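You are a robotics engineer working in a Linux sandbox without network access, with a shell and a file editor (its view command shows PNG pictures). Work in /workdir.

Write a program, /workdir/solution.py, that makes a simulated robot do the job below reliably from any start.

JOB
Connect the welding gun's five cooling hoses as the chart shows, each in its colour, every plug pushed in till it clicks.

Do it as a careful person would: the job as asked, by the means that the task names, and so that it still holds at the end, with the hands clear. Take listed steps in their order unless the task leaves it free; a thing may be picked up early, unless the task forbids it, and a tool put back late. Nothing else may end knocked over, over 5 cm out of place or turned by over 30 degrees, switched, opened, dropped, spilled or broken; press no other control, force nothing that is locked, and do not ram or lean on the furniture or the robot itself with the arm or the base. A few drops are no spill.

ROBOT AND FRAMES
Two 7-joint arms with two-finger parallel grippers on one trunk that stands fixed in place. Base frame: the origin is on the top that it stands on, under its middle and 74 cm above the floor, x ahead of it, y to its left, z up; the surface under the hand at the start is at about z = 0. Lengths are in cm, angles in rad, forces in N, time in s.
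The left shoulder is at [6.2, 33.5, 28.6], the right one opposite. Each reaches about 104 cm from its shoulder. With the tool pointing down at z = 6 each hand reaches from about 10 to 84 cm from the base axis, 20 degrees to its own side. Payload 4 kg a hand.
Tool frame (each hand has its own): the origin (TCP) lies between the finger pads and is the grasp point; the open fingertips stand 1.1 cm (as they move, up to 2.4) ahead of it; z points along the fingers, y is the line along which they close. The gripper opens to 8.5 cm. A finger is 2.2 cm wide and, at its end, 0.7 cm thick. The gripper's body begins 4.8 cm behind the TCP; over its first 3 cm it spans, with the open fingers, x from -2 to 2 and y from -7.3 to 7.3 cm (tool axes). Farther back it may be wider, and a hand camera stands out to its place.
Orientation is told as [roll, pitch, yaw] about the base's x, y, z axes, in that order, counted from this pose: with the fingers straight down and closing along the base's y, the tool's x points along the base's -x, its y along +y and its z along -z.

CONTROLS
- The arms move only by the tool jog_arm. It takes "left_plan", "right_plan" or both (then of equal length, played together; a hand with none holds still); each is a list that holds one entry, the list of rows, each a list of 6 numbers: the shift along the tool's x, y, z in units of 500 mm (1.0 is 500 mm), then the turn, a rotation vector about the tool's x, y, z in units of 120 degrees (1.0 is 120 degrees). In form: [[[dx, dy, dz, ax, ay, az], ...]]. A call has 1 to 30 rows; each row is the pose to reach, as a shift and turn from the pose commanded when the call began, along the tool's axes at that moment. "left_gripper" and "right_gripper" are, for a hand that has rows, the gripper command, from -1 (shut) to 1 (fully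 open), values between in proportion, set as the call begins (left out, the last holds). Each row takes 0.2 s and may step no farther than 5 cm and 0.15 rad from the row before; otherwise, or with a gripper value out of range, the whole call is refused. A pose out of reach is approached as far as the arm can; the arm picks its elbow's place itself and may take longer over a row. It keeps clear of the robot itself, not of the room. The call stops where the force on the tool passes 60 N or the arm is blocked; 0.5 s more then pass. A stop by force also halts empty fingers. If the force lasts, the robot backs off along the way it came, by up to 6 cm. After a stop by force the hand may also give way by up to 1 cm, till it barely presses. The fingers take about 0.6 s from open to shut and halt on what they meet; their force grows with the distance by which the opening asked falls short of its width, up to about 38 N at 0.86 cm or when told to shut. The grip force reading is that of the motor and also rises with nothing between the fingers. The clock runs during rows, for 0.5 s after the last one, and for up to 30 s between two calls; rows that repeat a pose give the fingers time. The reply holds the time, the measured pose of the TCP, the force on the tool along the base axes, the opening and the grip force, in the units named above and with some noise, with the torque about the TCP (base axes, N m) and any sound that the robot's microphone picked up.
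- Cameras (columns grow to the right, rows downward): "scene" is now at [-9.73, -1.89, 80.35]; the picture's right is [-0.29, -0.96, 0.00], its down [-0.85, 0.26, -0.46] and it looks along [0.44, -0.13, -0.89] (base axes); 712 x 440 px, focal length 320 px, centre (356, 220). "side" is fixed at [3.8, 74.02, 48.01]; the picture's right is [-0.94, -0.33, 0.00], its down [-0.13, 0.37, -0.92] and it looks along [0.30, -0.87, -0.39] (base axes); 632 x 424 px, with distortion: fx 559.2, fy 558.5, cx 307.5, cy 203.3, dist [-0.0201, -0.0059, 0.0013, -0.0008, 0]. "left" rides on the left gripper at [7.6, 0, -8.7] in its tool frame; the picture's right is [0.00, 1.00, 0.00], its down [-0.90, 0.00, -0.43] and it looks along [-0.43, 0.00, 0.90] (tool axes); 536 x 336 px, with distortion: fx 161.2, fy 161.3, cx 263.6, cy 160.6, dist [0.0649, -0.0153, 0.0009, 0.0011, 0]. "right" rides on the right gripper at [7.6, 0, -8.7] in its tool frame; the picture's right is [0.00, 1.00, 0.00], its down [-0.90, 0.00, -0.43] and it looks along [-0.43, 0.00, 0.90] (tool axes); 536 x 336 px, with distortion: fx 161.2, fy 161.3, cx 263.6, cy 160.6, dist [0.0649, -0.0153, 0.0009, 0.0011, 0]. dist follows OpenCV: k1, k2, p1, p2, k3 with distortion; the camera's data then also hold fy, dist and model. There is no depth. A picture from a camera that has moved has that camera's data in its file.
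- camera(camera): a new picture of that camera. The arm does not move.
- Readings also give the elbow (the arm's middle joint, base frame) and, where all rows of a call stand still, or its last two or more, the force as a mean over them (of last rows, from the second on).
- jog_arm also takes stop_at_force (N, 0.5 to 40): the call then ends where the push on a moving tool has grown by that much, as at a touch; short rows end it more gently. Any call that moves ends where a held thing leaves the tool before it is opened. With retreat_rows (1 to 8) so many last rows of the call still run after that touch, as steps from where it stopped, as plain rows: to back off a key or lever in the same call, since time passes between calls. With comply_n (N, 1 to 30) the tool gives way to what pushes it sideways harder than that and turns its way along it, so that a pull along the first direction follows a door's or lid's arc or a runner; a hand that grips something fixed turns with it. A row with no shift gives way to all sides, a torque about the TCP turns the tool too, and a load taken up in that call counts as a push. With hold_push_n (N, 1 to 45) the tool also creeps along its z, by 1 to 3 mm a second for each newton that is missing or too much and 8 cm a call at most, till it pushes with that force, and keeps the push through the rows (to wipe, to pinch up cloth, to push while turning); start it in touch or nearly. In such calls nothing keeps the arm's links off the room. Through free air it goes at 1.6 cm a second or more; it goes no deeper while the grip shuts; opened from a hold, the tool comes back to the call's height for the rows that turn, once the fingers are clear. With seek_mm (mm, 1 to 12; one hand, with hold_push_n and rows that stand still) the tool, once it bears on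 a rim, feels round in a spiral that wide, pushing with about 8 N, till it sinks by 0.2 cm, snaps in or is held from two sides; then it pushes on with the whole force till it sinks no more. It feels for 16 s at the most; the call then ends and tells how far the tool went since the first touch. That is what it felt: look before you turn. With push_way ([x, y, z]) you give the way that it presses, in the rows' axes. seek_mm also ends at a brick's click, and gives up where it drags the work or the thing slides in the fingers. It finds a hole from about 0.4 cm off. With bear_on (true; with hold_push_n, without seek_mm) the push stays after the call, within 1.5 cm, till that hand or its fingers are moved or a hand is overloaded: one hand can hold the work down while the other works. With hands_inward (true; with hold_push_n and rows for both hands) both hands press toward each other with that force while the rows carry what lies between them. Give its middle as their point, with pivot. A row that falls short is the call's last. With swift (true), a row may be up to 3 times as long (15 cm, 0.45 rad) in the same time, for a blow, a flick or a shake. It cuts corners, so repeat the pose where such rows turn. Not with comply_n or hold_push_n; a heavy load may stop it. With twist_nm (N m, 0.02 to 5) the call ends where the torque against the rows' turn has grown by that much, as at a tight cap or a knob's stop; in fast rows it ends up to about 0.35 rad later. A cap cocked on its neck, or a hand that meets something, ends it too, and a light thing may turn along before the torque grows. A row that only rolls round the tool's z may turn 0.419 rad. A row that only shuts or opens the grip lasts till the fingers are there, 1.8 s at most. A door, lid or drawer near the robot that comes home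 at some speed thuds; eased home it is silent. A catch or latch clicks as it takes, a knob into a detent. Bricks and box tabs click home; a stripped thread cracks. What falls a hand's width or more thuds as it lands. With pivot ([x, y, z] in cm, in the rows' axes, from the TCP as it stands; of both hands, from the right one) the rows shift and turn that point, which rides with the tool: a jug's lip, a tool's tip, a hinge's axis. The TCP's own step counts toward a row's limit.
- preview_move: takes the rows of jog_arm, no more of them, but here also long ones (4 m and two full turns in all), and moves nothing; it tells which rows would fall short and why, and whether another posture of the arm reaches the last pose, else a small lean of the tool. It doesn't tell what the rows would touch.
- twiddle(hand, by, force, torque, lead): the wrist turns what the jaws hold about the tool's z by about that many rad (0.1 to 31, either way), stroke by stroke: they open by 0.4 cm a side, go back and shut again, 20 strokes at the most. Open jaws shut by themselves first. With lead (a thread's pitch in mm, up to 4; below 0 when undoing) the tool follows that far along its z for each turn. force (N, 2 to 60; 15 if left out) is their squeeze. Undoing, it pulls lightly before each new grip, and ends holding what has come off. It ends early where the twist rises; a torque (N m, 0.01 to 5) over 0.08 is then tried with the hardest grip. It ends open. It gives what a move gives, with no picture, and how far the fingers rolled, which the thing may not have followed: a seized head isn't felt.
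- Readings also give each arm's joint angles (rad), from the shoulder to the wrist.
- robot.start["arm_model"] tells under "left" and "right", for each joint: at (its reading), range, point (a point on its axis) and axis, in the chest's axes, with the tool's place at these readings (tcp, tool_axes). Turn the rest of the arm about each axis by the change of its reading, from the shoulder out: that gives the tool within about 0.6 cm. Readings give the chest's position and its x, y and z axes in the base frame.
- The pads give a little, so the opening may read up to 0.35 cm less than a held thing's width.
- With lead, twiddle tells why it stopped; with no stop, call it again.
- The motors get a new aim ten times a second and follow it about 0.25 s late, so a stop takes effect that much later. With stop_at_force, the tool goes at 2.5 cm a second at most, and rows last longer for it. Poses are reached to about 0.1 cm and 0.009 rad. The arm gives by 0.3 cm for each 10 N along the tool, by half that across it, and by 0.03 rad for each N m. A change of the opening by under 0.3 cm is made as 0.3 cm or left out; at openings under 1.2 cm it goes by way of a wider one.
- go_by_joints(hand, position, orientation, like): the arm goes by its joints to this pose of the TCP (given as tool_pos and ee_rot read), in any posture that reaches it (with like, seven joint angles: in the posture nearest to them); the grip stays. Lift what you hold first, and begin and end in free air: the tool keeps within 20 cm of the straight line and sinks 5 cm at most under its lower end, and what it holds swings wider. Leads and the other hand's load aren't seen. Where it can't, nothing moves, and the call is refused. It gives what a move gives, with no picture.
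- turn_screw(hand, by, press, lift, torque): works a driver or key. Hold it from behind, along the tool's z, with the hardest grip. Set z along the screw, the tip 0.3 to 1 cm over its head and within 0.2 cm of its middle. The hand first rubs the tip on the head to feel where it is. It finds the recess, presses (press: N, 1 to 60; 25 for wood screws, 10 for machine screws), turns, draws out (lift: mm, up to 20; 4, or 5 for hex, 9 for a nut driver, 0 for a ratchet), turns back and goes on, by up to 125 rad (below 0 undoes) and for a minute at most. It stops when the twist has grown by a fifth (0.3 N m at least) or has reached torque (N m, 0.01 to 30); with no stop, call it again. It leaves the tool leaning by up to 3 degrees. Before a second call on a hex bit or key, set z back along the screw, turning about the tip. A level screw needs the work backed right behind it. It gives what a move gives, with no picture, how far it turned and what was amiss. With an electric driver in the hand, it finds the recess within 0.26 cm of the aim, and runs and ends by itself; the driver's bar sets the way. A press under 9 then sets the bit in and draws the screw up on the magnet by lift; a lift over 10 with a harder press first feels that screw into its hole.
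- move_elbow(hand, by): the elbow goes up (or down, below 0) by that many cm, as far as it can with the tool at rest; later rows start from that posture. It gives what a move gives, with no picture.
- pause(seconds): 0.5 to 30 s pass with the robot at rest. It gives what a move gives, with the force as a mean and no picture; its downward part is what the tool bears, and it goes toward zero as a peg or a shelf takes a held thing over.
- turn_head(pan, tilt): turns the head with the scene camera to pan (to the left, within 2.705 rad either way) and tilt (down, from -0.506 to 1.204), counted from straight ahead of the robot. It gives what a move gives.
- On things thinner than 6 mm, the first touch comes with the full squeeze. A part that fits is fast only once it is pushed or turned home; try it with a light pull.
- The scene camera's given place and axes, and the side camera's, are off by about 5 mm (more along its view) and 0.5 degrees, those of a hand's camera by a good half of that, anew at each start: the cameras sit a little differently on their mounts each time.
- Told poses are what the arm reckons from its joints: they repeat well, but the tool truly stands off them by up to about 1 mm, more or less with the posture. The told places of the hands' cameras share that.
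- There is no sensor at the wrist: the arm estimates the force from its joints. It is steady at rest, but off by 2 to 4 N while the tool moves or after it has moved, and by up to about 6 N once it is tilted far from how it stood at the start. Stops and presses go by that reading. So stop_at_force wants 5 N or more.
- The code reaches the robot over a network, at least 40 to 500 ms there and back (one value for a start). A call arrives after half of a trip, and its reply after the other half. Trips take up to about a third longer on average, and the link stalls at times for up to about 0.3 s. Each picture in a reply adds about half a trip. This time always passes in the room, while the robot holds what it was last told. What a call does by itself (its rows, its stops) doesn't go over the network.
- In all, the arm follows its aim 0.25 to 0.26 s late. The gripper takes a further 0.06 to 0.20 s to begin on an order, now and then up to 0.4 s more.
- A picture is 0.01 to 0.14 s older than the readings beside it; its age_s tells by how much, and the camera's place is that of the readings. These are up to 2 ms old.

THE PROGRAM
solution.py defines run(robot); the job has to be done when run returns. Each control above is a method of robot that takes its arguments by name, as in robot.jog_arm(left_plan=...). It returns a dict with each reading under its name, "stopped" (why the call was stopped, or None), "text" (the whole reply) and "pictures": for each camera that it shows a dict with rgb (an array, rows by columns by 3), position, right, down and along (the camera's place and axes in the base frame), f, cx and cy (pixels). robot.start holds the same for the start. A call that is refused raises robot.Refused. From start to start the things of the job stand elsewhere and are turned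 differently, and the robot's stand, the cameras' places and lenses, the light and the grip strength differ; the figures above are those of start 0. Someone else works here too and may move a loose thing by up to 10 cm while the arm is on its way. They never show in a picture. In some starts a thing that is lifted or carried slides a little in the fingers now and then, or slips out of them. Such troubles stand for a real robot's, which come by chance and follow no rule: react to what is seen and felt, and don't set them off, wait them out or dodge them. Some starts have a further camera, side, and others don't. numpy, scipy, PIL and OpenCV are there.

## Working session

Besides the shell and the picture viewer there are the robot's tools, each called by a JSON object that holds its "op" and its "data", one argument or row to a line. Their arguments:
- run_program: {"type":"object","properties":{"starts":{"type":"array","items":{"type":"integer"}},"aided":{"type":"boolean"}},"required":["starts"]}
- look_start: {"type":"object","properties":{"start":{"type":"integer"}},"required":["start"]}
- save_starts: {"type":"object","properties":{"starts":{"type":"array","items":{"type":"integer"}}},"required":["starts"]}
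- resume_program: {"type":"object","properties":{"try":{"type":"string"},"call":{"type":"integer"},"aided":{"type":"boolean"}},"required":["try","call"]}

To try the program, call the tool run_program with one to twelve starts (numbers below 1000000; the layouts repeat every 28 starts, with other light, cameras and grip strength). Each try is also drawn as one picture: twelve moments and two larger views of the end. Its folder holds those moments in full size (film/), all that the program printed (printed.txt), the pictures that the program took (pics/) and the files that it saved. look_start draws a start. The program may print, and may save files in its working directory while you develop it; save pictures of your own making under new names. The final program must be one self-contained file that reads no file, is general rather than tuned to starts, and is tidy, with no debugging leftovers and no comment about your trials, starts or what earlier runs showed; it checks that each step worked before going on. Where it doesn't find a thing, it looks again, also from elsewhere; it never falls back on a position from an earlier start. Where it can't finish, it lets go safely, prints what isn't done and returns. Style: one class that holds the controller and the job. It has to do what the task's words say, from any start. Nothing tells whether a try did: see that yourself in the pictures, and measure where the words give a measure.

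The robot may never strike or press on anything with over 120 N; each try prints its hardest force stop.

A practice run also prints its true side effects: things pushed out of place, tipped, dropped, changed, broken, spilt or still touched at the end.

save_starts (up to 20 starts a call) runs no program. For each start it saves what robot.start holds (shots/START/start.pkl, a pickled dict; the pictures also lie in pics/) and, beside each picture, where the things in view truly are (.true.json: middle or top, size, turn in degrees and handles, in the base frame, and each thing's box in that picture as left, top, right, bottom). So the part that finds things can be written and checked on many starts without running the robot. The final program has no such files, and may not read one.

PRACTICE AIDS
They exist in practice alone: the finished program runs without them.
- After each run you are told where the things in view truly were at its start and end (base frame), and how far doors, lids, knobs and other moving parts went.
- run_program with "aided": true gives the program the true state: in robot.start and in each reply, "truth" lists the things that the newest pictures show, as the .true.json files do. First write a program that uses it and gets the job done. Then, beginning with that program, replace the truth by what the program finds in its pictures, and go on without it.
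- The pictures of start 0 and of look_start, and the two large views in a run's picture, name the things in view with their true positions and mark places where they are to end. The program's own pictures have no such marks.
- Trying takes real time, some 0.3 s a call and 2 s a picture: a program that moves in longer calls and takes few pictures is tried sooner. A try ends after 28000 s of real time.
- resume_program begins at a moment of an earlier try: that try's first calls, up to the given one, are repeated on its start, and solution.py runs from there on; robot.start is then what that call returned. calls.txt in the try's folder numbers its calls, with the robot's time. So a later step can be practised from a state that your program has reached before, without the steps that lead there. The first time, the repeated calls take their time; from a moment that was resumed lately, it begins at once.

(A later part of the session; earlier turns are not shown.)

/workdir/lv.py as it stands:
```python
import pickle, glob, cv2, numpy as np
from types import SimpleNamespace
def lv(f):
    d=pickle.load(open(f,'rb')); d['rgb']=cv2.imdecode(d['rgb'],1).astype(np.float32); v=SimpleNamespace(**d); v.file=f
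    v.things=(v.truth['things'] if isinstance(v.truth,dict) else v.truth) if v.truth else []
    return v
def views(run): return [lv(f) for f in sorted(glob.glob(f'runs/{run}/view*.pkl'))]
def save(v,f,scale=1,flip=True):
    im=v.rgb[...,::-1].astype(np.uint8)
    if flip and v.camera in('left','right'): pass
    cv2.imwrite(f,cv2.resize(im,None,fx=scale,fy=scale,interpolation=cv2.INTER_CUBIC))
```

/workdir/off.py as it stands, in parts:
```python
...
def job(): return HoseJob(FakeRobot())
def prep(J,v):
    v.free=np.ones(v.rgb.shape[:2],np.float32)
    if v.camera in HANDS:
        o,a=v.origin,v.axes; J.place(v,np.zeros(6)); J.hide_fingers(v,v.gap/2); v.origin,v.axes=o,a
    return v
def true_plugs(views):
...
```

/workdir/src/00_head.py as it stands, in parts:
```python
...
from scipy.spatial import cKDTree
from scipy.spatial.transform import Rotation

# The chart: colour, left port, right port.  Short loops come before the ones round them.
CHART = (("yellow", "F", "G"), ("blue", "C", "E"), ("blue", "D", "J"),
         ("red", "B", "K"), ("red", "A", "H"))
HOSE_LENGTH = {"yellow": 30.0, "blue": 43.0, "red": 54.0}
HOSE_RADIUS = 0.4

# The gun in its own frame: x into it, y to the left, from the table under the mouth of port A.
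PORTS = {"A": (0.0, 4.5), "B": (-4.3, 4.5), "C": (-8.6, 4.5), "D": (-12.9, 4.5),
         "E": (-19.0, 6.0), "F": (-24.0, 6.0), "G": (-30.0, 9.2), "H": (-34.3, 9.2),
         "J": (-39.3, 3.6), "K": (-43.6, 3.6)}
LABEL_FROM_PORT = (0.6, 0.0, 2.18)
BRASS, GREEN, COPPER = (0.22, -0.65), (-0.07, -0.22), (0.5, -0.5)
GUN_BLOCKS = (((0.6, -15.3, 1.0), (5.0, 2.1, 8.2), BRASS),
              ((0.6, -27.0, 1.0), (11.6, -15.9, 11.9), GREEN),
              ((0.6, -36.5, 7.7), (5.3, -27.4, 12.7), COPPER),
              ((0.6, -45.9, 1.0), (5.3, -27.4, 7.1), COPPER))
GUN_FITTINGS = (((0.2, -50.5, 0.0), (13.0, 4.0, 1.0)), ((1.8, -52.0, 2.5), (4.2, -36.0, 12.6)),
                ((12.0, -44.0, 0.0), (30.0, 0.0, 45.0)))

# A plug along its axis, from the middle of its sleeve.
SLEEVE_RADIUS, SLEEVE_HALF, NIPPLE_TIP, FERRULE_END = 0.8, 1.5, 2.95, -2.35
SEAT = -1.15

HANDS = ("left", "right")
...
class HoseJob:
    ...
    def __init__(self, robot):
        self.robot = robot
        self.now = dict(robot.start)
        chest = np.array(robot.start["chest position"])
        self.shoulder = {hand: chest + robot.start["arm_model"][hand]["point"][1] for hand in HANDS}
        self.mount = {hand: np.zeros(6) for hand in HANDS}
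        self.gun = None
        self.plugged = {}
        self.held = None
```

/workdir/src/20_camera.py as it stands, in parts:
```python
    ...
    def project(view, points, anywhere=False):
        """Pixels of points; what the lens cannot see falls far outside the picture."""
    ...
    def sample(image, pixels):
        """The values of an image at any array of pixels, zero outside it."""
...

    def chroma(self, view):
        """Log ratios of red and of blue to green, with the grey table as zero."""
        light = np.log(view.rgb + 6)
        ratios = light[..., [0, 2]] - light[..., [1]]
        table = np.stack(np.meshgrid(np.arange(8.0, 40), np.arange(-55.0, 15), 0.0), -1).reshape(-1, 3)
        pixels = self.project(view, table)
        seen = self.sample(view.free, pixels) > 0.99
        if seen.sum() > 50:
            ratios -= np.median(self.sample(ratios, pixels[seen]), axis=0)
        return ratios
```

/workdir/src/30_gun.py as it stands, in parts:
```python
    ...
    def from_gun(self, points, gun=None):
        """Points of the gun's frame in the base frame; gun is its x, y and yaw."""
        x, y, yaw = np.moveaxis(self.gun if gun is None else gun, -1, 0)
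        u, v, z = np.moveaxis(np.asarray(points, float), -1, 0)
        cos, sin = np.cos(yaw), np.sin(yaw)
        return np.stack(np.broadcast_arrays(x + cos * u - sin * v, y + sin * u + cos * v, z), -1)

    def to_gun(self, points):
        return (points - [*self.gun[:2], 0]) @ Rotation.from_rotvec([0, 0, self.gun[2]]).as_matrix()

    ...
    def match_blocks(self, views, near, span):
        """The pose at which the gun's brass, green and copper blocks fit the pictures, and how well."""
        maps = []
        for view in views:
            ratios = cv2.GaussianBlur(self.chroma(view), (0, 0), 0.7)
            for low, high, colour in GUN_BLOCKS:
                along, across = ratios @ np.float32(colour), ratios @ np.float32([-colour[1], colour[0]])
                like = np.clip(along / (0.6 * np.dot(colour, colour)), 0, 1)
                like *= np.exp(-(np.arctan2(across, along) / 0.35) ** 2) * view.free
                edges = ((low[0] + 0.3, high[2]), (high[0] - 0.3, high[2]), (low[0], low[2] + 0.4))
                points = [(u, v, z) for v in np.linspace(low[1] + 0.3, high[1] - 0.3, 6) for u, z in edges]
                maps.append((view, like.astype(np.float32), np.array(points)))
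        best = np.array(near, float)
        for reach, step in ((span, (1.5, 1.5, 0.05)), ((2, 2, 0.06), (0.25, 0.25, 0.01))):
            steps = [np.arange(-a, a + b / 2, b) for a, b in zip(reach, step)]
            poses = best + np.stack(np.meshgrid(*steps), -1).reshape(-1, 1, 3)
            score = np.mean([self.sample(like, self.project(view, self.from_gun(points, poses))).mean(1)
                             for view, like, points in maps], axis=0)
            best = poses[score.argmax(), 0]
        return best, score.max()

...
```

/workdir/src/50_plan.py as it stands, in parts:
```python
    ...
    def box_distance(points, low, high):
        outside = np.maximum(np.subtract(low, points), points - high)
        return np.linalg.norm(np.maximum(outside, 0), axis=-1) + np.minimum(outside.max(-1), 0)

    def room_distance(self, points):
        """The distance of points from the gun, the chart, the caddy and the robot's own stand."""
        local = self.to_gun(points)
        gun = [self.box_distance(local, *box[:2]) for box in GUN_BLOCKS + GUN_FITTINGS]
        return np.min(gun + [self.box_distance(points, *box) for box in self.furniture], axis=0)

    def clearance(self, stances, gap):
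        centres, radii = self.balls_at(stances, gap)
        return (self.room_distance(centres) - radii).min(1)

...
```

View /workdir/v/a.png

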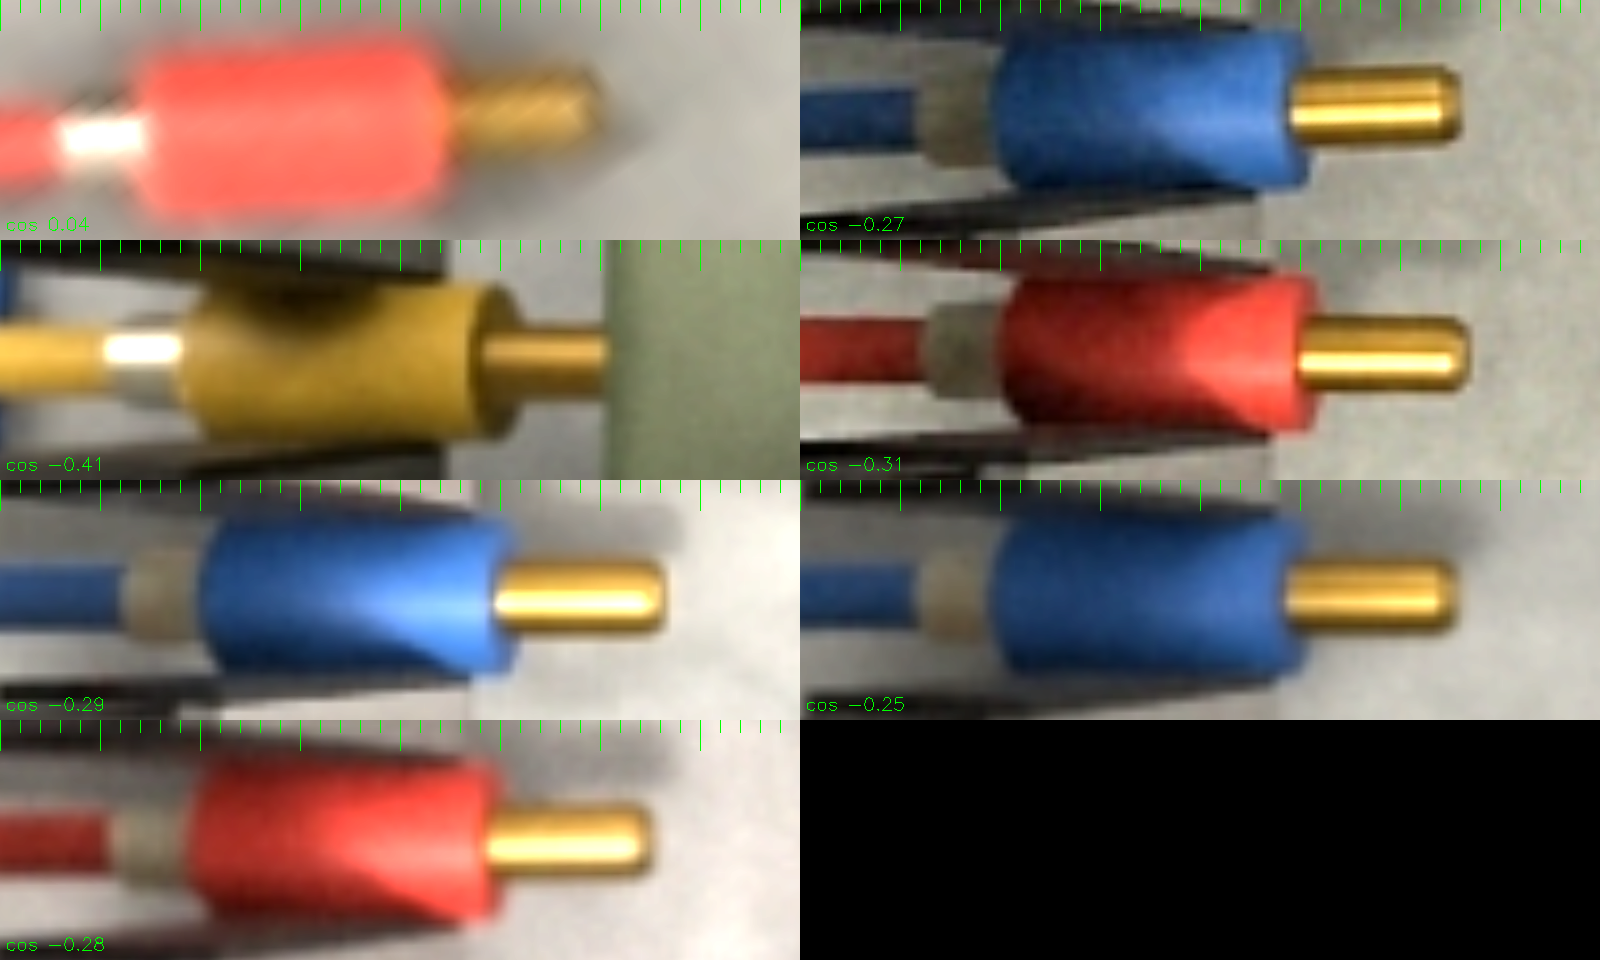

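```bash
cd /workdir && python3 - <<'E'
s=open('src/00_head.py').read()
s=s.replace('''# A plug along its axis, from the middle of its sleeve.
SLEEVE_RADIUS, SLEEVE_HALF, NIPPLE_TIP, FERRULE_END = 0.8, 1.5, 2.95, -2.35
SEAT = -1.15
''','''# A plug's parts along its axis, from the middle of its sleeve: from, to, radius.
SLEEVE_RADIUS, SLEEVE_HALF, NIPPLE_TIP, FERRULE_END = 0.8, 1.4, 3.0, -2.2
PLUG_PARTS = {"nipple": (SLEEVE_HALF, NIPPLE_TIP, 0.39), "sleeve": (-SLEEVE_HALF, SLEEVE_HALF, SLEEVE_RADIUS),
              "ferrule": (FERRULE_END, -SLEEVE_HALF, 0.48), "hose": (-9.0, FERRULE_END, 0.35)}
''')
s=s.replace("LABEL_FROM_PORT = (0.6, 0.0, 2.18)","LABEL_FROM_PORT = (0.55, 0.0, 2.18)")
s=s.replace('''HOSE_RADIUS = 0.4
''','''HOSE_RADIUS = 0.4

# Hues as log ratios of red and of blue to green.  The brass nipples look yellow.
HUES = {"red": (0.8, -0.08), "blue": (-0.38, 0.43), "yellow": (0.19, -0.68)}
COLOURS = tuple(HUES)
''')
s=s.replace("        self.gun = None\n","        self.grey = {}\n        self.gun = None\n")
open('src/00_head.py','w').write(s)
s=open('src/20_camera.py').read()
i=s.index("    def chroma(self, view):")
s=s[:i]+'''    def chroma(self, view):
        """Log ratios of red and of blue to green, with the grey table as zero."""
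        light = np.log(view.rgb + 6)
        ratios = light[..., [0, 2]] - light[..., [1]]
        if view.camera not in self.grey:
            table = np.stack(np.meshgrid(np.arange(8.0, 40), np.arange(-55.0, 15), 0.0), -1).reshape(-1, 3)
            pixels = self.project(view, table)
            seen = self.sample(view.free, pixels) > 0.99
            if seen.sum() < 300:
                return ratios
            self.grey[view.camera] = np.median(self.sample(ratios, pixels[seen]), axis=0)
        return ratios - self.grey[view.camera]

    @staticmethod
    def likeness(ratios, hue, full):
        """From 0 to 1: how much each pixel has this hue; that share of its strength counts in full."""
        along, across = ratios @ np.float32(hue), ratios @ np.float32([-hue[1], hue[0]])
        strength = np.clip(along / np.float32(full * np.dot(hue, hue)), 0, 1)
        return strength * np.exp(-(np.arctan2(across, along) / 0.4) ** 4)

    def hues_at(self, view, points):
        """How red, blue and yellow the points look, and whether they are in sight at all."""
        if not hasattr(view, "hues"):
            ratios = cv2.GaussianBlur(self.chroma(view), (0, 0), 0.5)
            layers = [self.likeness(ratios, hue, 0.9) * view.free for hue in HUES.values()]
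            view.hues = np.dstack(layers + [view.free])
        return self.sample(view.hues, self.project(view, points))
'''
open('src/20_camera.py','w').write(s)
s=open('src/30_gun.py').read()
a=s.index("                along, across = ratios"); b=s.index("                edges = ((low")
s=s[:a]+"                like = self.likeness(ratios, colour, 0.6) * view.free\n"+s[b:]
s=s.replace("maps.append((view, like.astype(np.float32), np.array(points)))","maps.append((view, like, np.array(points)))")
open('src/30_gun.py','w').write(s)
E
cat > src/40_hoses.py <<'E'
    # --------------------------------------------------------- hoses and plugs

    @staticmethod
    def unit(vectors):
        return vectors / np.linalg.norm(vectors, axis=-1, keepdims=True)

    @staticmethod
    def direction(yaw, pitch):
        return np.stack(np.broadcast_arrays(np.cos(yaw) * np.cos(pitch), np.sin(yaw) * np.cos(pitch), np.sin(pitch)), -1)

    def support(self, views, points):
        """From 0 to 1 for each colour: how well the pictures agree on a hose at each point."""
        total, most, seen = 0, 0, 0
        for view in views:
            hues = self.hues_at(view, points)
            own = hues[..., :3]
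            covered = np.minimum(own.sum(-1, keepdims=True), 1)
            total, most, seen = total + np.maximum(own, 0.6 * covered), most + own, seen + hues[..., 3:]
        return total / np.maximum(seen, 2) * np.minimum(most, 1)

    def cloud(self, views, points):
        """Those of the points that lie in a hose, and its colour's number at each."""
        misses = np.zeros(len(points))
        for view in views:
            hues = self.hues_at(view, points)
            misses += np.maximum(hues[:, 3] - 2 * hues[:, :3].sum(1), 0)
            points, misses = points[misses < 1.3], misses[misses < 1.3]
        support = self.support(views, points)
        solid = (support.max(1) > 0.6) & (self.gun_distance(points) > 0.7)
        return SimpleNamespace(points=points[solid], colours=support[solid].argmax(1))

    def plug_misfit(self, view, colour, at, axis, along, across):
        """How the picture differs from plugs at these poses, at spots along and across each one."""
        ray = at - view.origin
        distance = np.linalg.norm(ray, axis=-1, keepdims=True)
        cos = (ray * axis).sum(-1, keepdims=True) / distance
        sin = np.sqrt(np.maximum(1 - cos ** 2, 0.01))
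        side = np.cross(ray, axis) / (distance * sin)
        blur = 0.5 * distance / view.focal[0]
        cover = {}
        for part, (low, high, radius) in PLUG_PARTS.items():
            bulge = np.sqrt(np.maximum(radius ** 2 - across ** 2, 0)) * np.abs(cos) / sin
            inside = np.minimum(along - low, high - along) + bulge
            cover[part] = expit((radius - np.abs(across)) / blur) * expit(inside * sin / blur)
        nipple, sleeve, ferrule, hose = cover.values()
        own = np.where(cos < 0, (sleeve + (1 - sleeve) * (1 - ferrule) * hose) * (1 - nipple),
                       hose + (1 - hose) * (1 - ferrule) * sleeve)
        brass = np.where(cos < 0, nipple, nipple * (1 - sleeve))
        spots = at[..., None, :] + along[:, None] * axis[..., None, :] + across[:, None] * side[..., None, :]
        hues = self.hues_at(view, spots)
        seen, mine, yellow = hues[..., 3], hues[..., COLOURS.index(colour)], hues[..., COLOURS.index("yellow")]
        if colour == "yellow":
            shown, wanted = np.stack([mine, 0 * mine]), np.stack([np.minimum(own + 0.85 * brass, 1), 0 * mine])
        else:
            shown, wanted = np.stack([mine, yellow * (along > 0)]), np.stack([own, 0.85 * brass])
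        foreign = np.clip(hues[..., :3].sum(-1) - shown.sum(0), 0, 1)
        weight = seen * sin * (1 - 0.8 * foreign)
        return (shown - wanted * seen) * weight, wanted * weight

    def plug_score(self, views, colour, at, axis, step):
        """From 1 down: how well the pictures show plugs at these poses."""
        along, across = np.meshgrid(np.arange(-3.6, 3.9, 1.5 * step), np.arange(-1.2, 1.21, step))
        wrong, mass = 0, 0
        for view in views:
            misfit, wanted = self.plug_misfit(view, colour, at, axis, along.ravel(), across.ravel())
            wrong += (np.where(misfit > 0, 0.6, 1) * misfit ** 2).sum((0, -1))
            mass += (wanted ** 2).sum((0, -1))
        return 1 - wrong / (mass + 1e-6) - np.exp(-mass * step ** 2 / 0.8)

    def fit_plug(self, views, guess, step=0.3):
        """The plug that fits the pictures best near a guess."""
        along, across = np.meshgrid(np.arange(-2.9, 3.7, step), np.arange(-1.2, 1.21, step))
        start = np.r_[guess.at, np.arctan2(guess.axis[1], guess.axis[0]), np.arcsin(guess.axis[2])]

        def misfit(states):
            at, axis = states[:, :3], self.direction(states[:, 3], states[:, 4])
            parts = [self.plug_misfit(view, guess.colour, at, axis, along.ravel(), across.ravel())[0] for view in views]
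            sunk = SLEEVE_RADIUS - at[:, 2:] + SLEEVE_HALF * np.abs(axis[:, 2:])
            prior = np.hstack([(states - start) * [0.3, 0.3, 0.3, 0.3, 2.0], 4 * np.maximum(sunk, 0)])
            return np.hstack([*np.concatenate(parts) * step / 0.3, prior])

        state, nudges = start.copy(), np.diag([0.08, 0.08, 0.08, 0.04, 0.04])
        for _ in range(14):
            errors = misfit(state + np.vstack([np.zeros(5), nudges, -nudges]))
            slopes = (errors[1:6] - errors[6:]) / 2
            change = np.linalg.solve(slopes @ slopes.T + 0.02 * np.eye(5), -slopes @ errors[0])
            state += np.clip(change, -4, 4) @ nudges
            if np.abs(change).max() < 0.1:
                break
        at, axis = state[:3], self.direction(*state[3:])
        score = self.plug_score(views, guess.colour, at, axis, 0.3)
        return SimpleNamespace(colour=guess.colour, at=at, axis=axis, score=score)

    def find_plugs(self, views, cloud, colour, most):
        """The plugs of a colour: thick places in the hoses, at which a plug's shape fits."""
        number = COLOURS.index(colour)
        points = cloud.points[(cloud.colours == number) & (cloud.points[:, 2] > 0.6)]
        ring = self.direction(np.arange(8) * np.pi / 4, 0)
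        inner, outer = (self.support(views, points[:, None] + radius * ring)[..., number] for radius in (0.55, 1.5))
        thick = inner.mean(1) + np.minimum(inner, np.roll(inner, 4, 1)).min(1) - np.median(outer, 1)
        thick += self.support(views, points)[:, number]
        seeds = []
        for index in np.argsort(-thick)[:1500]:
            if len(seeds) < 20 * most and all(np.abs(points[index] - seed).max() > 0.7 for seed in seeds):
                seeds.append(points[index])
        if not seeds:
            return []
        axes = self.direction(np.arange(20) * np.pi / 10, 0)
        at, axis = np.broadcast_arrays(np.array(seeds)[:, None], axes)
        scores = self.plug_score(views, colour, at, axis, 0.6)
        guesses = [SimpleNamespace(colour=colour, at=seed, axis=axes[row.argmax()], score=row.max())
                   for seed, row in zip(seeds, scores)]
        fits = [self.fit_plug(views, guess) for guess in self.distinct(guesses, 1.0)[:3 * most + 2]]
        return self.distinct(fits, 1.4)

    @staticmethod
    def distinct(plugs, apart):
        kept = []
        for plug in sorted(plugs, key=lambda plug: -plug.score):
            if all(np.linalg.norm(plug.at - other.at) > apart for other in kept):
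                kept.append(plug)
        return kept

    def table_cloud(self, views):
        grid = np.mgrid[-self.gun[0] - 4:8:0.4, -74:17:0.4, 0.4:12.5:0.4].astype(np.float32)
        return self.cloud(views, self.from_gun(grid.reshape(3, -1).T).astype(np.float32))

E
python3 - <<'E'
s=open('/workdir/src/00_head.py').read()
s=s.replace("from scipy.spatial.transform import Rotation\n","from scipy.spatial.transform import Rotation\nfrom scipy.special import expit\n")
open('/workdir/src/00_head.py','w').write(s)
s=open('/workdir/src/50_plan.py').read()
a=s.index("    def room_distance"); b=s.index("    def clearance")
s=s[:a]+'''    def gun_distance(self, points):
        local = self.to_gun(points)
        return np.min([self.box_distance(local, *box[:2]) for box in GUN_BLOCKS + GUN_FITTINGS], axis=0)

    def room_distance(self, points):
        """The distance of points from the gun, the chart, the caddy and the robot's own stand."""
        return np.min([self.gun_distance(points)] + [self.box_distance(points, *box) for box in self.furniture], axis=0)

'''+s[b:]
open('/workdir/src/50_plan.py','w').write(s)
E
cat > t_det.py <<'E'
from off import *
import time
def surveys(run):
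    S={}
    for v in views(run):
        if v.tag.startswith('survey'): S.setdefault(v.tag,[]).append(v)
    return S
if __name__=='__main__':
  for run in sys.argv[1:]:
    J=job(); only=None
    if ':' in run: run,only=run.split(':')
    for tag,V in surveys(run).items():
        if only and tag!='survey'+only: continue
        J.gun=V[0].gun+[0.05,0,0]; [prep(J,v) for v in V]
        t0=time.time(); C=J.table_cloud(V); t1=time.time(); T=true_plugs(V); out=[]
        for col,n in (('red',4),('blue',4),('yellow',2)):
            F=J.find_plugs(V,C,col,n); used=set()
            for t in T:
                if t.colour!=col: continue
                m=[(np.linalg.norm(f.at-t.at),i) for i,f in enumerate(F) if np.linalg.norm(f.at-t.at)<1 and f.axis@t.axis>0.9]
                seated=abs(t.at[0]-J.gun[0]+1.4)<1 and t.at[2]>3
                if m: d,i=min(m); used.add(i); out.append('' if seated else '%s%.2f/%.2f'%(col[0],F[i].score,d))
                else: out.append('' if seated else 'MISS %s%s'%(col[0],t.at.round(1)))
            out+=['FP%s%.2f%s'%(col[0],f.score,f.at.round(0).astype(int)) for i,f in enumerate(F) if i not in used and f.score>0.6]
        print(run,tag,len(C.points),'%.1f %.1f'%(t1-t0,time.time()-t1),*[o for o in out if o])
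E
python3 t_det.py 009_start6 009_start0 009_start2
```

```text
009_start6 survey0 14950 1.3 1.6 r0.96/0.05 r0.94/0.12 r0.97/0.03 r0.95/0.09 b0.94/0.07 MISS b[ 20.2 -24.1   0.8] b0.96/0.06 b0.97/0.10 FPb0.73[ 20 -24   2] FPb0.64[24  5  1] FPb0.64[ 21 -17   1] y0.98/0.04 y0.95/0.09
009_start6 survey1 15164 1.2 1.7 r0.96/0.05 r0.94/0.11 r0.97/0.07 r0.93/0.15 b0.95/0.08 b0.81/0.45 b0.96/0.06 b0.97/0.05 FPb0.64[24  5  1] FPb0.63[ 21 -17   1] y0.92/0.12 FPy0.72[ 30 -26   1]
009_start6 survey2 15134 1.2 1.7 r0.95/0.04 r0.94/0.12 r0.97/0.04 r0.93/0.13 b0.94/0.08 b0.84/0.48 b0.95/0.07 b0.97/0.06 FPb0.63[23  5  1] FPb0.60[ 21 -17   1] y0.92/0.07
009_start6 survey3 14854 1.1 1.7 r0.95/0.07 r0.94/0.12 r0.97/0.03 r0.93/0.23 FPr0.65[ 27 -32   7] FPr0.61[22  5  1] b0.94/0.09 b0.86/0.47 b0.97/0.10 FPb0.64[24  5  1] y0.91/0.11
009_start6 survey4 14183 1.3 1.8 r0.95/0.05 MISS r[ 20.  -32.    0.9] r0.96/0.02 r0.64/0.39 FPr0.71[ 20 -32   2] b0.94/0.04 b0.83/0.48 FPb0.64[47 10  4] FPb0.60[ 21 -17   1] y0.95/0.10 FPy0.78[22  7  1] FPy0.69[ 49 -16   9]
009_start6 survey5 13944 1.2 1.6 r0.95/0.09 r0.93/0.08 r0.97/0.04 r0.93/0.15 FPr0.85[ 19 -33   2] FPr0.62[22 18  2] FPr0.60[ 23 -27   2] b0.82/0.19 FPb0.61[29  7  1] y0.96/0.07 FPy0.67[ 49 -16   9] FPy0.63[ 49 -11   9]
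009_start6 survey6 13487 1.0 1.6 r0.95/0.04 r0.94/0.05 r0.97/0.04 r0.95/0.09 b0.93/0.09 y0.96/0.06
009_start6 survey7 13784 1.2 1.7 r0.95/0.07 r0.94/0.04 r0.95/0.08 FPr0.64[30  5  1] b0.94/0.09 y0.96/0.06 FPy0.68[ 49 -16   9] FPy0.66[ 49 -11   9]
009_start6 survey8 14170 1.2 1.7 r0.94/0.07 r0.95/0.03 FPr0.63[35  7  2] b0.68/0.24 y0.96/0.07 FPy0.71[28 -1  2]
009_start6 survey9 15460 1.1 1.7 r0.90/0.07 FPr0.78[47 19  5] b0.92/0.16 y0.96/0.10
009_start6 survey10 14926 1.1 1.8 FPr0.79[47 19  5] FPr0.66[ 47 -25   5] FPr0.60[31 -7  2] b0.95/0.07 y0.96/0.08
009_start0 survey0 17801 1.1 1.6 r0.95/0.19 r0.94/0.07 r0.97/0.09 r0.94/0.08 FPr0.73[ 30 -36  10] FPr0.67[ 34 -35   6] b0.96/0.09 b0.96/0.06 b0.95/0.15 b0.97/0.09 y0.94/0.06 y0.93/0.14 FPy0.74[42 -2  1] FPy0.65[ 45 -31   8] FPy0.62[ 49 -10   6]
009_start0 survey1 17445 1.2 1.6 r0.96/0.11 r0.94/0.14 r0.96/0.06 r0.94/0.11 FPr0.75[ 30 -36  10] FPr0.66[ 34 -35   6] b0.95/0.12 b0.96/0.11 b0.95/0.06 b0.94/0.15 y0.91/0.04
009_start0 survey2 17146 1.1 1.6 r0.95/0.14 r0.94/0.07 r0.96/0.08 r0.94/0.10 FPr0.89[15 19  3] FPr0.74[ 30 -36  10] FPr0.73[ 34 -35   5] b0.95/0.11 b0.96/0.06 b0.95/0.06 b0.94/0.14 FPb0.69[ 34 -35   5] y0.90/0.04 FPy0.73[ 35 -29   1] FPy0.71[ 35 -27   1] FPy0.65[ 49 -16   9]
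009_start0 survey3 16063 1.1 1.6 r0.95/0.20 r0.94/0.08 r0.97/0.12 r0.90/0.16 FPr0.90[15 19  3] FPr0.73[ 30 -36  10] b0.96/0.07 b0.96/0.08 b0.86/0.16 FPb0.66[47  5  4] y0.92/0.11 FPy0.66[ 49 -16   9]
009_start0 survey4 16000 1.3 1.7 r0.95/0.18 r0.94/0.08 r0.96/0.05 r0.91/0.10 FPr0.75[ 29 -36   9] b0.96/0.06 b0.95/0.06 b0.88/0.14 FPb0.65[47  5  4] y0.91/0.05 FPy0.67[ 49 -16   9] FPy0.63[ 49 -21  10]
009_start0 survey5 15799 1.3 1.6 r0.95/0.13 r0.94/0.07 r0.96/0.08 r0.91/0.14 FPr0.76[ 29 -36   9] b0.92/0.15 b0.88/0.16 FPb0.64[47  5  4] y0.92/0.02 FPy0.65[ 49 -21   9] FPy0.60[49 -5  6]
009_start0 survey6 16302 1.2 1.7 r0.95/0.16 r0.93/0.04 r0.96/0.08 r0.90/0.13 FPr0.74[ 29 -36  10] b0.87/0.13 FPb0.63[47  5  4] y0.92/0.05 FPy0.66[ 48 -21  10]
009_start0 survey7 16748 1.2 1.8 r0.95/0.17 r0.94/0.07 r0.92/0.17 FPr0.71[ 29 -36  10] b0.90/0.13 FPb0.63[47  5  4] y0.92/0.02 FPy0.72[ 49 -21   9] FPy0.62[49 -6  6]
009_start0 survey8 16848 1.2 1.8 r0.95/0.20 r0.94/0.10 r0.93/0.12 FPr0.75[ 29 -36   9] FPr0.64[47  9  5] b0.90/0.17 FPb0.64[47  5  4] y0.91/0.07 FPy0.64[ 49 -21   9] FPy0.61[49 -6  6]
009_start0 survey9 18129 1.3 1.7 r0.94/0.11 r0.93/0.15 FPr0.65[47  9  5] b0.90/0.29 FPb0.64[47  5  4] y0.91/0.07 FPy0.73[ 49 -21   9]
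009_start0 survey10 17468 1.2 1.8 r0.93/0.11 FPr0.77[47 14  5] FPr0.64[47  9  5] b0.91/0.15 FPb0.66[32 -8  2] FPb0.64[47  5  4] y0.91/0.08 FPy0.63[49 -6  6]
009_start2 survey0 15653 0.9 1.6 r0.93/0.09 r0.96/0.06 r0.94/0.12 r0.95/0.10 FPr0.65[ 25 -14   1] FPr0.65[28 -6  1] FPr0.63[24 -8  1] b0.92/0.17 b0.96/0.11 b0.96/0.16 b0.95/0.17 y0.94/0.15 y0.95/0.17 FPy0.64[ 39 -38   9]
009_start2 survey1 21955 1.2 1.7 r0.94/0.08 MISS r[ 30.7 -50.6   0.8] r0.95/0.04 MISS r[ 36.4 -50.9   0.8] FPr0.76[20  7 10] FPr0.68[ 25 -14   1] FPr0.67[24 -8  1] FPr0.67[28 -5  1] b0.91/0.23 b0.94/0.31 b0.97/0.14 b0.96/0.29 FPb0.63[36  4  5] MISS y[ 36.3 -43.5   0.9]
```

```bash
cd /workdir && cat >> src/40_hoses.py <<'E'
    def courses(self, views, plug, length):
        """The likeliest courses of the hose that leaves a plug, and their costs."""
        number = COLOURS.index(plug.colour)
        turns = np.array(list(itertools.product((0, -0.14, 0.14, -0.3, 0.3, -0.55, 0.55), (0, -0.2, 0.2, -0.45, 0.45))))
        paths = (plug.at + FERRULE_END * plug.axis)[None, None]
        heading = np.array([[np.arctan2(-plug.axis[1], -plug.axis[0]), -np.arcsin(plug.axis[2])]])
        cost = np.zeros(1)
        for _ in range(int(length / TRACE_STEP)):
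            heading = (heading[:, None] + turns).reshape(-1, 2)
            parent = np.repeat(np.arange(len(paths)), len(turns))
            stride = TRACE_STEP * self.direction(*heading.T)
            ends = paths[parent, -1] + stride
            shown = self.support(views, np.stack([ends, ends - stride / 2]))[..., number]
            cost = (cost[:, None] + 2.0 * (turns ** 2).sum(1)).ravel() + 2 * ((1 - shown) ** 2).sum(0)
            cost += 8 * np.maximum(HOSE_RADIUS - ends[:, 2], 0) ** 2 + 0.01 * ends[:, 2]
            order = np.argsort(cost)
            cells = np.floor(np.hstack([ends / 0.5, heading[:, :1] / 0.4])) @ [1e9, 1e6, 1e3, 1]
            best = order[np.sort(np.unique(cells[order], return_index=True)[1])[:250]]
            paths, heading, cost = np.hstack([paths[parent[best]], ends[best, None]]), heading[best], cost[best]
        return paths, cost

    def link_costs(self, views, plug, others):
        """For each of the other plugs, how unlikely it is to end the same hose."""
        length = HOSE_LENGTH[plug.colour]
        paths, cost = self.courses(views, plug, length - 2)
        rest = length - TRACE_STEP * (paths.shape[1] - 1)
        heading = self.unit(paths[:, -1] - paths[:, -2])
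        costs = []
        for other in others:
            gap = other.at + FERRULE_END * other.axis - paths[:, -1]
            span = np.linalg.norm(gap, axis=1)
            way = gap / span[:, None]
            bends = (2 - way @ other.axis - (way * heading).sum(1)) * np.minimum(span, 2)
            costs.append(np.min(cost + 4 * bends + ((span - rest) / 0.8) ** 2))
        return np.array(costs)

E
python3 - <<'E'
s=open('/workdir/src/00_head.py').read()
s=s.replace("HOSE_RADIUS = 0.4\n","HOSE_RADIUS = 0.4\nTRACE_STEP = 1.5\n")
s=s.replace('{"yellow": 30.0, "blue": 43.0, "red": 54.0}','{"yellow": 29.6, "blue": 42.6, "red": 53.6}')
open('/workdir/src/00_head.py','w').write(s)
E
cat > t_tr.py <<'E'
from t_det import *
for run in sys.argv[1:]:
    J=job(); only=None
    if ':' in run: run,only=run.split(':')
    for tag,V in surveys(run).items():
        if only and tag!='survey'+only: continue
        J.gun=V[0].gun+[0.05,0,0]; [prep(J,v) for v in V]; T=true_plugs(V); t0=time.time(); out=[]
        for col in ('red','blue'):
            P=[t for t in T if t.colour==col]
            for p in P:
                O=[q for q in P if q is not p]; c=J.link_costs(V,p,O); m=[q.hose==p.hose for q in O]
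                if not any(m): continue
                L=HOSE_LENGTH[col]; paths,cost=J.courses(V,p,L-2); q=O[m.index(True)]
                ln=1.5*(paths.shape[1]-1)+np.linalg.norm(q.at-2.2*q.axis-paths[0,-1])-L
                out.append('%s %.1f/%.0f(%+.1f)'%(col[0],c[m].min(),min(99,c[~np.array(m)].min()),ln))
        print(run,tag,'%.1f'%(time.time()-t0),*out)
E
python3 t_tr.py 009_start6 009_start0 009_start2 009_start3
```

```text
009_start6 survey0 4.6 r 11.5/69(+0.8) r 11.2/99(+0.9) r 3.5/63(+0.5) r 3.6/99(+0.5) b 21.7/99(+0.7) b 232.4/99(+12.3) b 3.1/99(+0.5) b 3.5/99(+0.7)
009_start6 survey1 4.5 r 12.4/45(+0.9) r 11.9/99(+0.9) r 3.4/42(+0.5) r 3.9/99(+0.5) b 22.2/99(+0.6) b 237.2/99(+12.9) b 4.0/99(+0.6) b 3.9/99(+0.6)
009_start6 survey2 4.6 r 12.3/36(+1.0) r 11.7/99(+0.9) r 3.7/34(+0.6) r 3.6/99(+0.7) b 21.4/99(+0.7) b 249.2/99(+12.0) b 4.9/99(+0.7) b 4.1/99(+0.6)
009_start6 survey3 4.5 r 12.4/35(+1.1) r 11.6/99(+0.9) r 16.1/45(+0.8) r 16.3/99(+0.9) b 22.0/99(+0.8) b 468.0/99(+20.5) b 6.7/99(+0.8) b 6.5/99(+0.7)
009_start6 survey4 4.4 r 13.2/18(+0.7) r 15.4/99(+1.2) r 5.4/22(+0.5) r 6.1/99(+0.5) b 21.5/99(+0.9) b 25.8/99(+0.6) b 9.1/99(+0.8) b 9.2/99(+1.1)
009_start6 survey5 4.3 r 32.3/15(+3.4) r 116.1/99(+9.3) r 8.6/51(+0.6) r 8.7/99(+0.7) b 2206.7/16(+39.5) b 20.9/39(+0.8) b 11.5/42(+0.1) b 11.4/25(+0.4)
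009_start6 survey6 4.2 r 512.2/28(+19.3) r 16.3/99(+1.2) r 13.3/99(+0.7) r 54.1/29(+6.0) b 629.8/68(+23.1) b 21.4/41(+1.2) b 11.0/42(+0.3) b 10.6/27(+0.4)
009_start6 survey7 4.1 r 517.4/26(+19.8) r 15.7/99(+1.1) r 33.0/99(+3.5) r 493.0/31(+19.2) b 637.8/59(+22.7) b 21.0/40(+1.2) b 11.1/13(+0.0) b 10.7/27(+5.3)
009_start6 survey8 4.1 r 11.1/12(+2.8) r 12.8/99(+1.6) r 14.9/32(+0.8) r 423.1/11(+18.4) b 1361.6/13(+30.9) b 2595.0/99(+43.3) b 10.7/42(+0.7) b 10.1/24(+0.5)
009_start6 survey9 4.1 r 14.5/44(+1.7) r 12.3/19(+1.3) r 11.8/19(+0.9) r 11.8/28(+0.9) b 278.6/26(+16.0) b 2103.4/99(+37.0) b 20.1/60(+1.9) b 16.1/32(+1.0)
009_start6 survey10 4.1 r 16.6/48(+8.3) r 2293.3/99(+46.9) r 15.8/33(+0.7) r 18.0/38(+4.7) b 244.6/18(+15.2) b 59.3/55(+6.0) b 14.8/48(+0.9) b 14.2/29(+0.5)
009_start0 survey0 4.1 r 3.5/52(+0.7) r 3.2/99(+0.6) r 2.8/85(+0.5) r 2.5/99(+0.5) b 3.4/99(+0.5) b 2.9/99(+0.4) b 6.7/99(+0.6) b 7.2/99(+0.6)
009_start0 survey1 4.1 r 3.3/51(+0.7) r 3.0/99(+0.6) r 3.0/91(+0.5) r 3.1/99(+0.5) b 3.3/99(+0.5) b 2.8/99(+0.4) b 2.7/99(+0.4) b 4.2/99(+0.6)
009_start0 survey2 4.2 r 3.3/53(+0.7) r 3.2/99(+0.6) r 4.0/90(+0.6) r 3.8/99(+0.5) b 3.1/99(+0.5) b 3.6/99(+0.5) b 3.2/99(+0.4) b 5.3/99(+0.6)
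009_start0 survey3 4.4 r 3.2/41(+0.7) r 3.2/99(+0.6) r 9.2/75(+0.5) r 9.1/99(+0.6) b 3.1/99(+0.5) b 2.7/99(+0.4) b 17.1/22(+6.8) b 17.6/99(+0.9)
009_start0 survey4 4.4 r 3.4/35(+0.7) r 3.1/99(+0.6) r 10.7/73(+0.6) r 9.9/99(+0.6) b 3.4/96(+0.5) b 3.3/99(+0.4) b 16.3/22(+7.0) b 17.4/99(+0.8)
009_start0 survey5 4.6 r 5.3/64(+0.6) r 5.4/99(+0.7) r 12.6/88(+0.6) r 12.4/99(+0.6) b 2.8/99(+0.4) b 3.2/11(+3.6) b 136.8/13(+9.7) b 16.3/18(+0.8)
009_start0 survey6 4.4 r 2.5/45(+0.4) r 2.9/99(+0.4) r 211.6/99(+11.8) r 1184.4/99(+53.9) b 5.4/99(+0.8) b 6.8/25(+4.5) b 53.4/26(+7.0) b 12.2/14(+2.1)
009_start0 survey7 4.4 r 2.6/35(+0.5) r 3.0/99(+0.4) r 2.7/39(+0.4) r 4.0/99(+0.5) b 4.1/98(+0.8) b 4.8/24(+4.4) b 63.9/22(+6.8) b 11.3/14(+1.3)
009_start0 survey8 4.3 r 2.6/28(+0.4) r 4.0/99(+0.7) r 2.5/41(+0.5) r 2.9/99(+0.5) b 4.0/99(+0.7) b 3.4/19(+0.9) b 70.5/23(+7.4) b 13.3/16(+1.3)
009_start0 survey9 4.4 r 2.5/37(+0.4) r 3.0/15(+0.5) r 2.5/15(+0.5) r 3.7/17(+0.6) b 4.1/99(+0.8) b 3.7/23(+4.0) b 70.2/21(+7.4) b 13.1/17(+2.3)
009_start0 survey10 4.3 r 5.0/30(+17.3) r 4.3/12(+0.5) r 3.3/13(+0.5) r 2.7/16(+0.4) b 7.7/99(+0.9) b 8.1/26(+1.0) b 78.4/24(+7.1) b 28.2/18(+2.8)
009_start2 survey0 4.4 r 9.6/41(+0.7) r 9.8/37(+0.7) r 8.7/27(+0.8) r 9.2/48(+0.7) b 4.2/99(+0.6) b 4.0/99(+0.5) b 2026.6/99(+42.8) b 23.1/99(+0.8)
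009_start2 survey1 4.4 r 8.9/38(+0.7) r 8.7/38(+0.5) r 14.9/27(+0.9) r 79.3/99(+6.2) b 4.2/99(+0.6) b 3.9/99(+0.5) b 2.5/99(+0.5) b 2.6/99(+0.4)
009_start3 survey0 4.3 r 3.4/99(+0.5) r 4.1/91(+0.5) r 2.9/99(+0.6) r 2.1/99(+0.4) b 3.8/99(+0.6) b 3.9/99(+0.6) b 2.7/99(+0.4) b 3.1/99(+0.5)
009_start3 survey1 4.4 r 3.1/99(+0.5) r 3.8/88(+0.4) r 3.8/99(+0.5) r 4.4/99(+0.6) b 3.6/99(+0.5) b 3.1/99(+0.6) b 3.5/99(+0.6) b 4.0/99(+0.6)
009_start3 survey2 4.8 r 3.3/99(+0.4) r 4.3/91(+0.5) r 3.8/99(+0.5) r 4.1/99(+0.6) b 4.0/99(+0.6) b 4.0/99(+0.7) b 4.1/99(+0.6) b 4.1/99(+0.5)
009_start3 survey3 4.8 r 3.5/99(+0.4) r 4.2/89(+0.5) r 13.5/99(+0.8) r 13.4/99(+0.8) b 3.8/99(+0.6) b 4.4/99(+0.7) b 5.2/99(+0.6) b 5.1/99(+0.6)
009_start3 survey4 4.9 r 3.3/99(+0.4) r 4.0/86(+0.5) r 5.8/99(+0.6) r 7.4/99(+0.7) b 3.7/99(+0.6) b 3.2/99(+0.6) b 6.2/99(+23.2) b 5.1/99(+0.8)
```

```bash
cd /workdir && cat > t_draw.py <<'E'
from t_det import *
run,n,col=sys.argv[1:4]
J=job(); V=surveys(run)['survey'+n]; J.gun=V[0].gun+[0.05,0,0]; [prep(J,v) for v in V]; T=true_plugs(V)
S=1.4; ims=[cv2.resize(v.rgb[...,::-1].astype(np.uint8),None,fx=S,fy=S,interpolation=cv2.INTER_CUBIC) for v in V]
for k,p in enumerate([t for t in T if t.colour==col]):
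    paths,cost=J.courses(V,p,HOSE_LENGTH[col]); print(k,p.hose,p.at.round(1),cost[0].round(1),paths[0,::3].round(1).tolist())
    for im,v in zip(ims,V):
        c=[(0,255,0),(255,255,255),(0,255,255),(255,0,255)][k]
        for q in (J.project(v,paths[0])+0.5)*S-0.5: cv2.circle(im,tuple(np.round(q).astype(int).tolist()),1,c,-1)
        cv2.putText(im,str(k),tuple((J.project(v,p.at)*S).astype(int).tolist()),0,0.6,c,2)
ims=[im[:330] for im in ims]
cv2.imwrite('v/a.png',np.vstack([np.hstack(ims[i:i+2]) for i in range(0,len(ims),2)]))
E
python3 t_draw.py 009_start0 5 blue
```

```text
0 0 [47.1  0.6  4.5] 2.3 [[44.9, 0.6, 4.5], [40.5, 0.2, 3.9], [36.2, -0.8, 3.0], [32.4, -3.0, 2.1], [29.0, -5.7, 1.2], [26.2, -9.1, 0.6], [24.5, -13.2, 0.6], [22.8, -17.4, 0.6], [22.8, -21.9, 0.6], [22.8, -26.4, 0.6]]
1 0 [ 23.2 -31.    0.8] 2.7 [[22.7, -28.9, 0.8], [22.8, -24.4, 0.8], [22.7, -19.9, 0.8], [23.6, -15.5, 0.8], [25.3, -11.4, 0.8], [27.1, -7.2, 0.8], [30.6, -4.6, 1.7], [33.8, -1.6, 2.3], [37.0, 1.5, 2.9], [40.7, 3.8, 3.8]]
2 3 [47.1  4.9  4.5] 2.7 [[44.9, 4.9, 4.5], [40.7, 3.8, 3.6], [37.0, 1.4, 2.7], [33.9, -1.8, 2.7], [30.5, -4.6, 2.1], [27.1, -7.2, 1.2], [25.2, -11.3, 0.6], [23.5, -15.4, 0.6], [22.6, -19.8, 0.6], [22.8, -24.3, 0.6]]
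3 3 [ 32.8 -33.1   0.8] 15.1 [[32.6, -30.9, 0.8], [32.8, -26.5, 0.2], [32.4, -22.1, 1.0], [31.9, -17.7, 0.3], [32.3, -13.3, 0.6], [32.2, -8.8, 0.8], [33.8, -4.9, 1.9], [35.2, -0.7, 2.1], [38.1, 2.6, 3.0], [42.1, 4.4, 4.1]]
```

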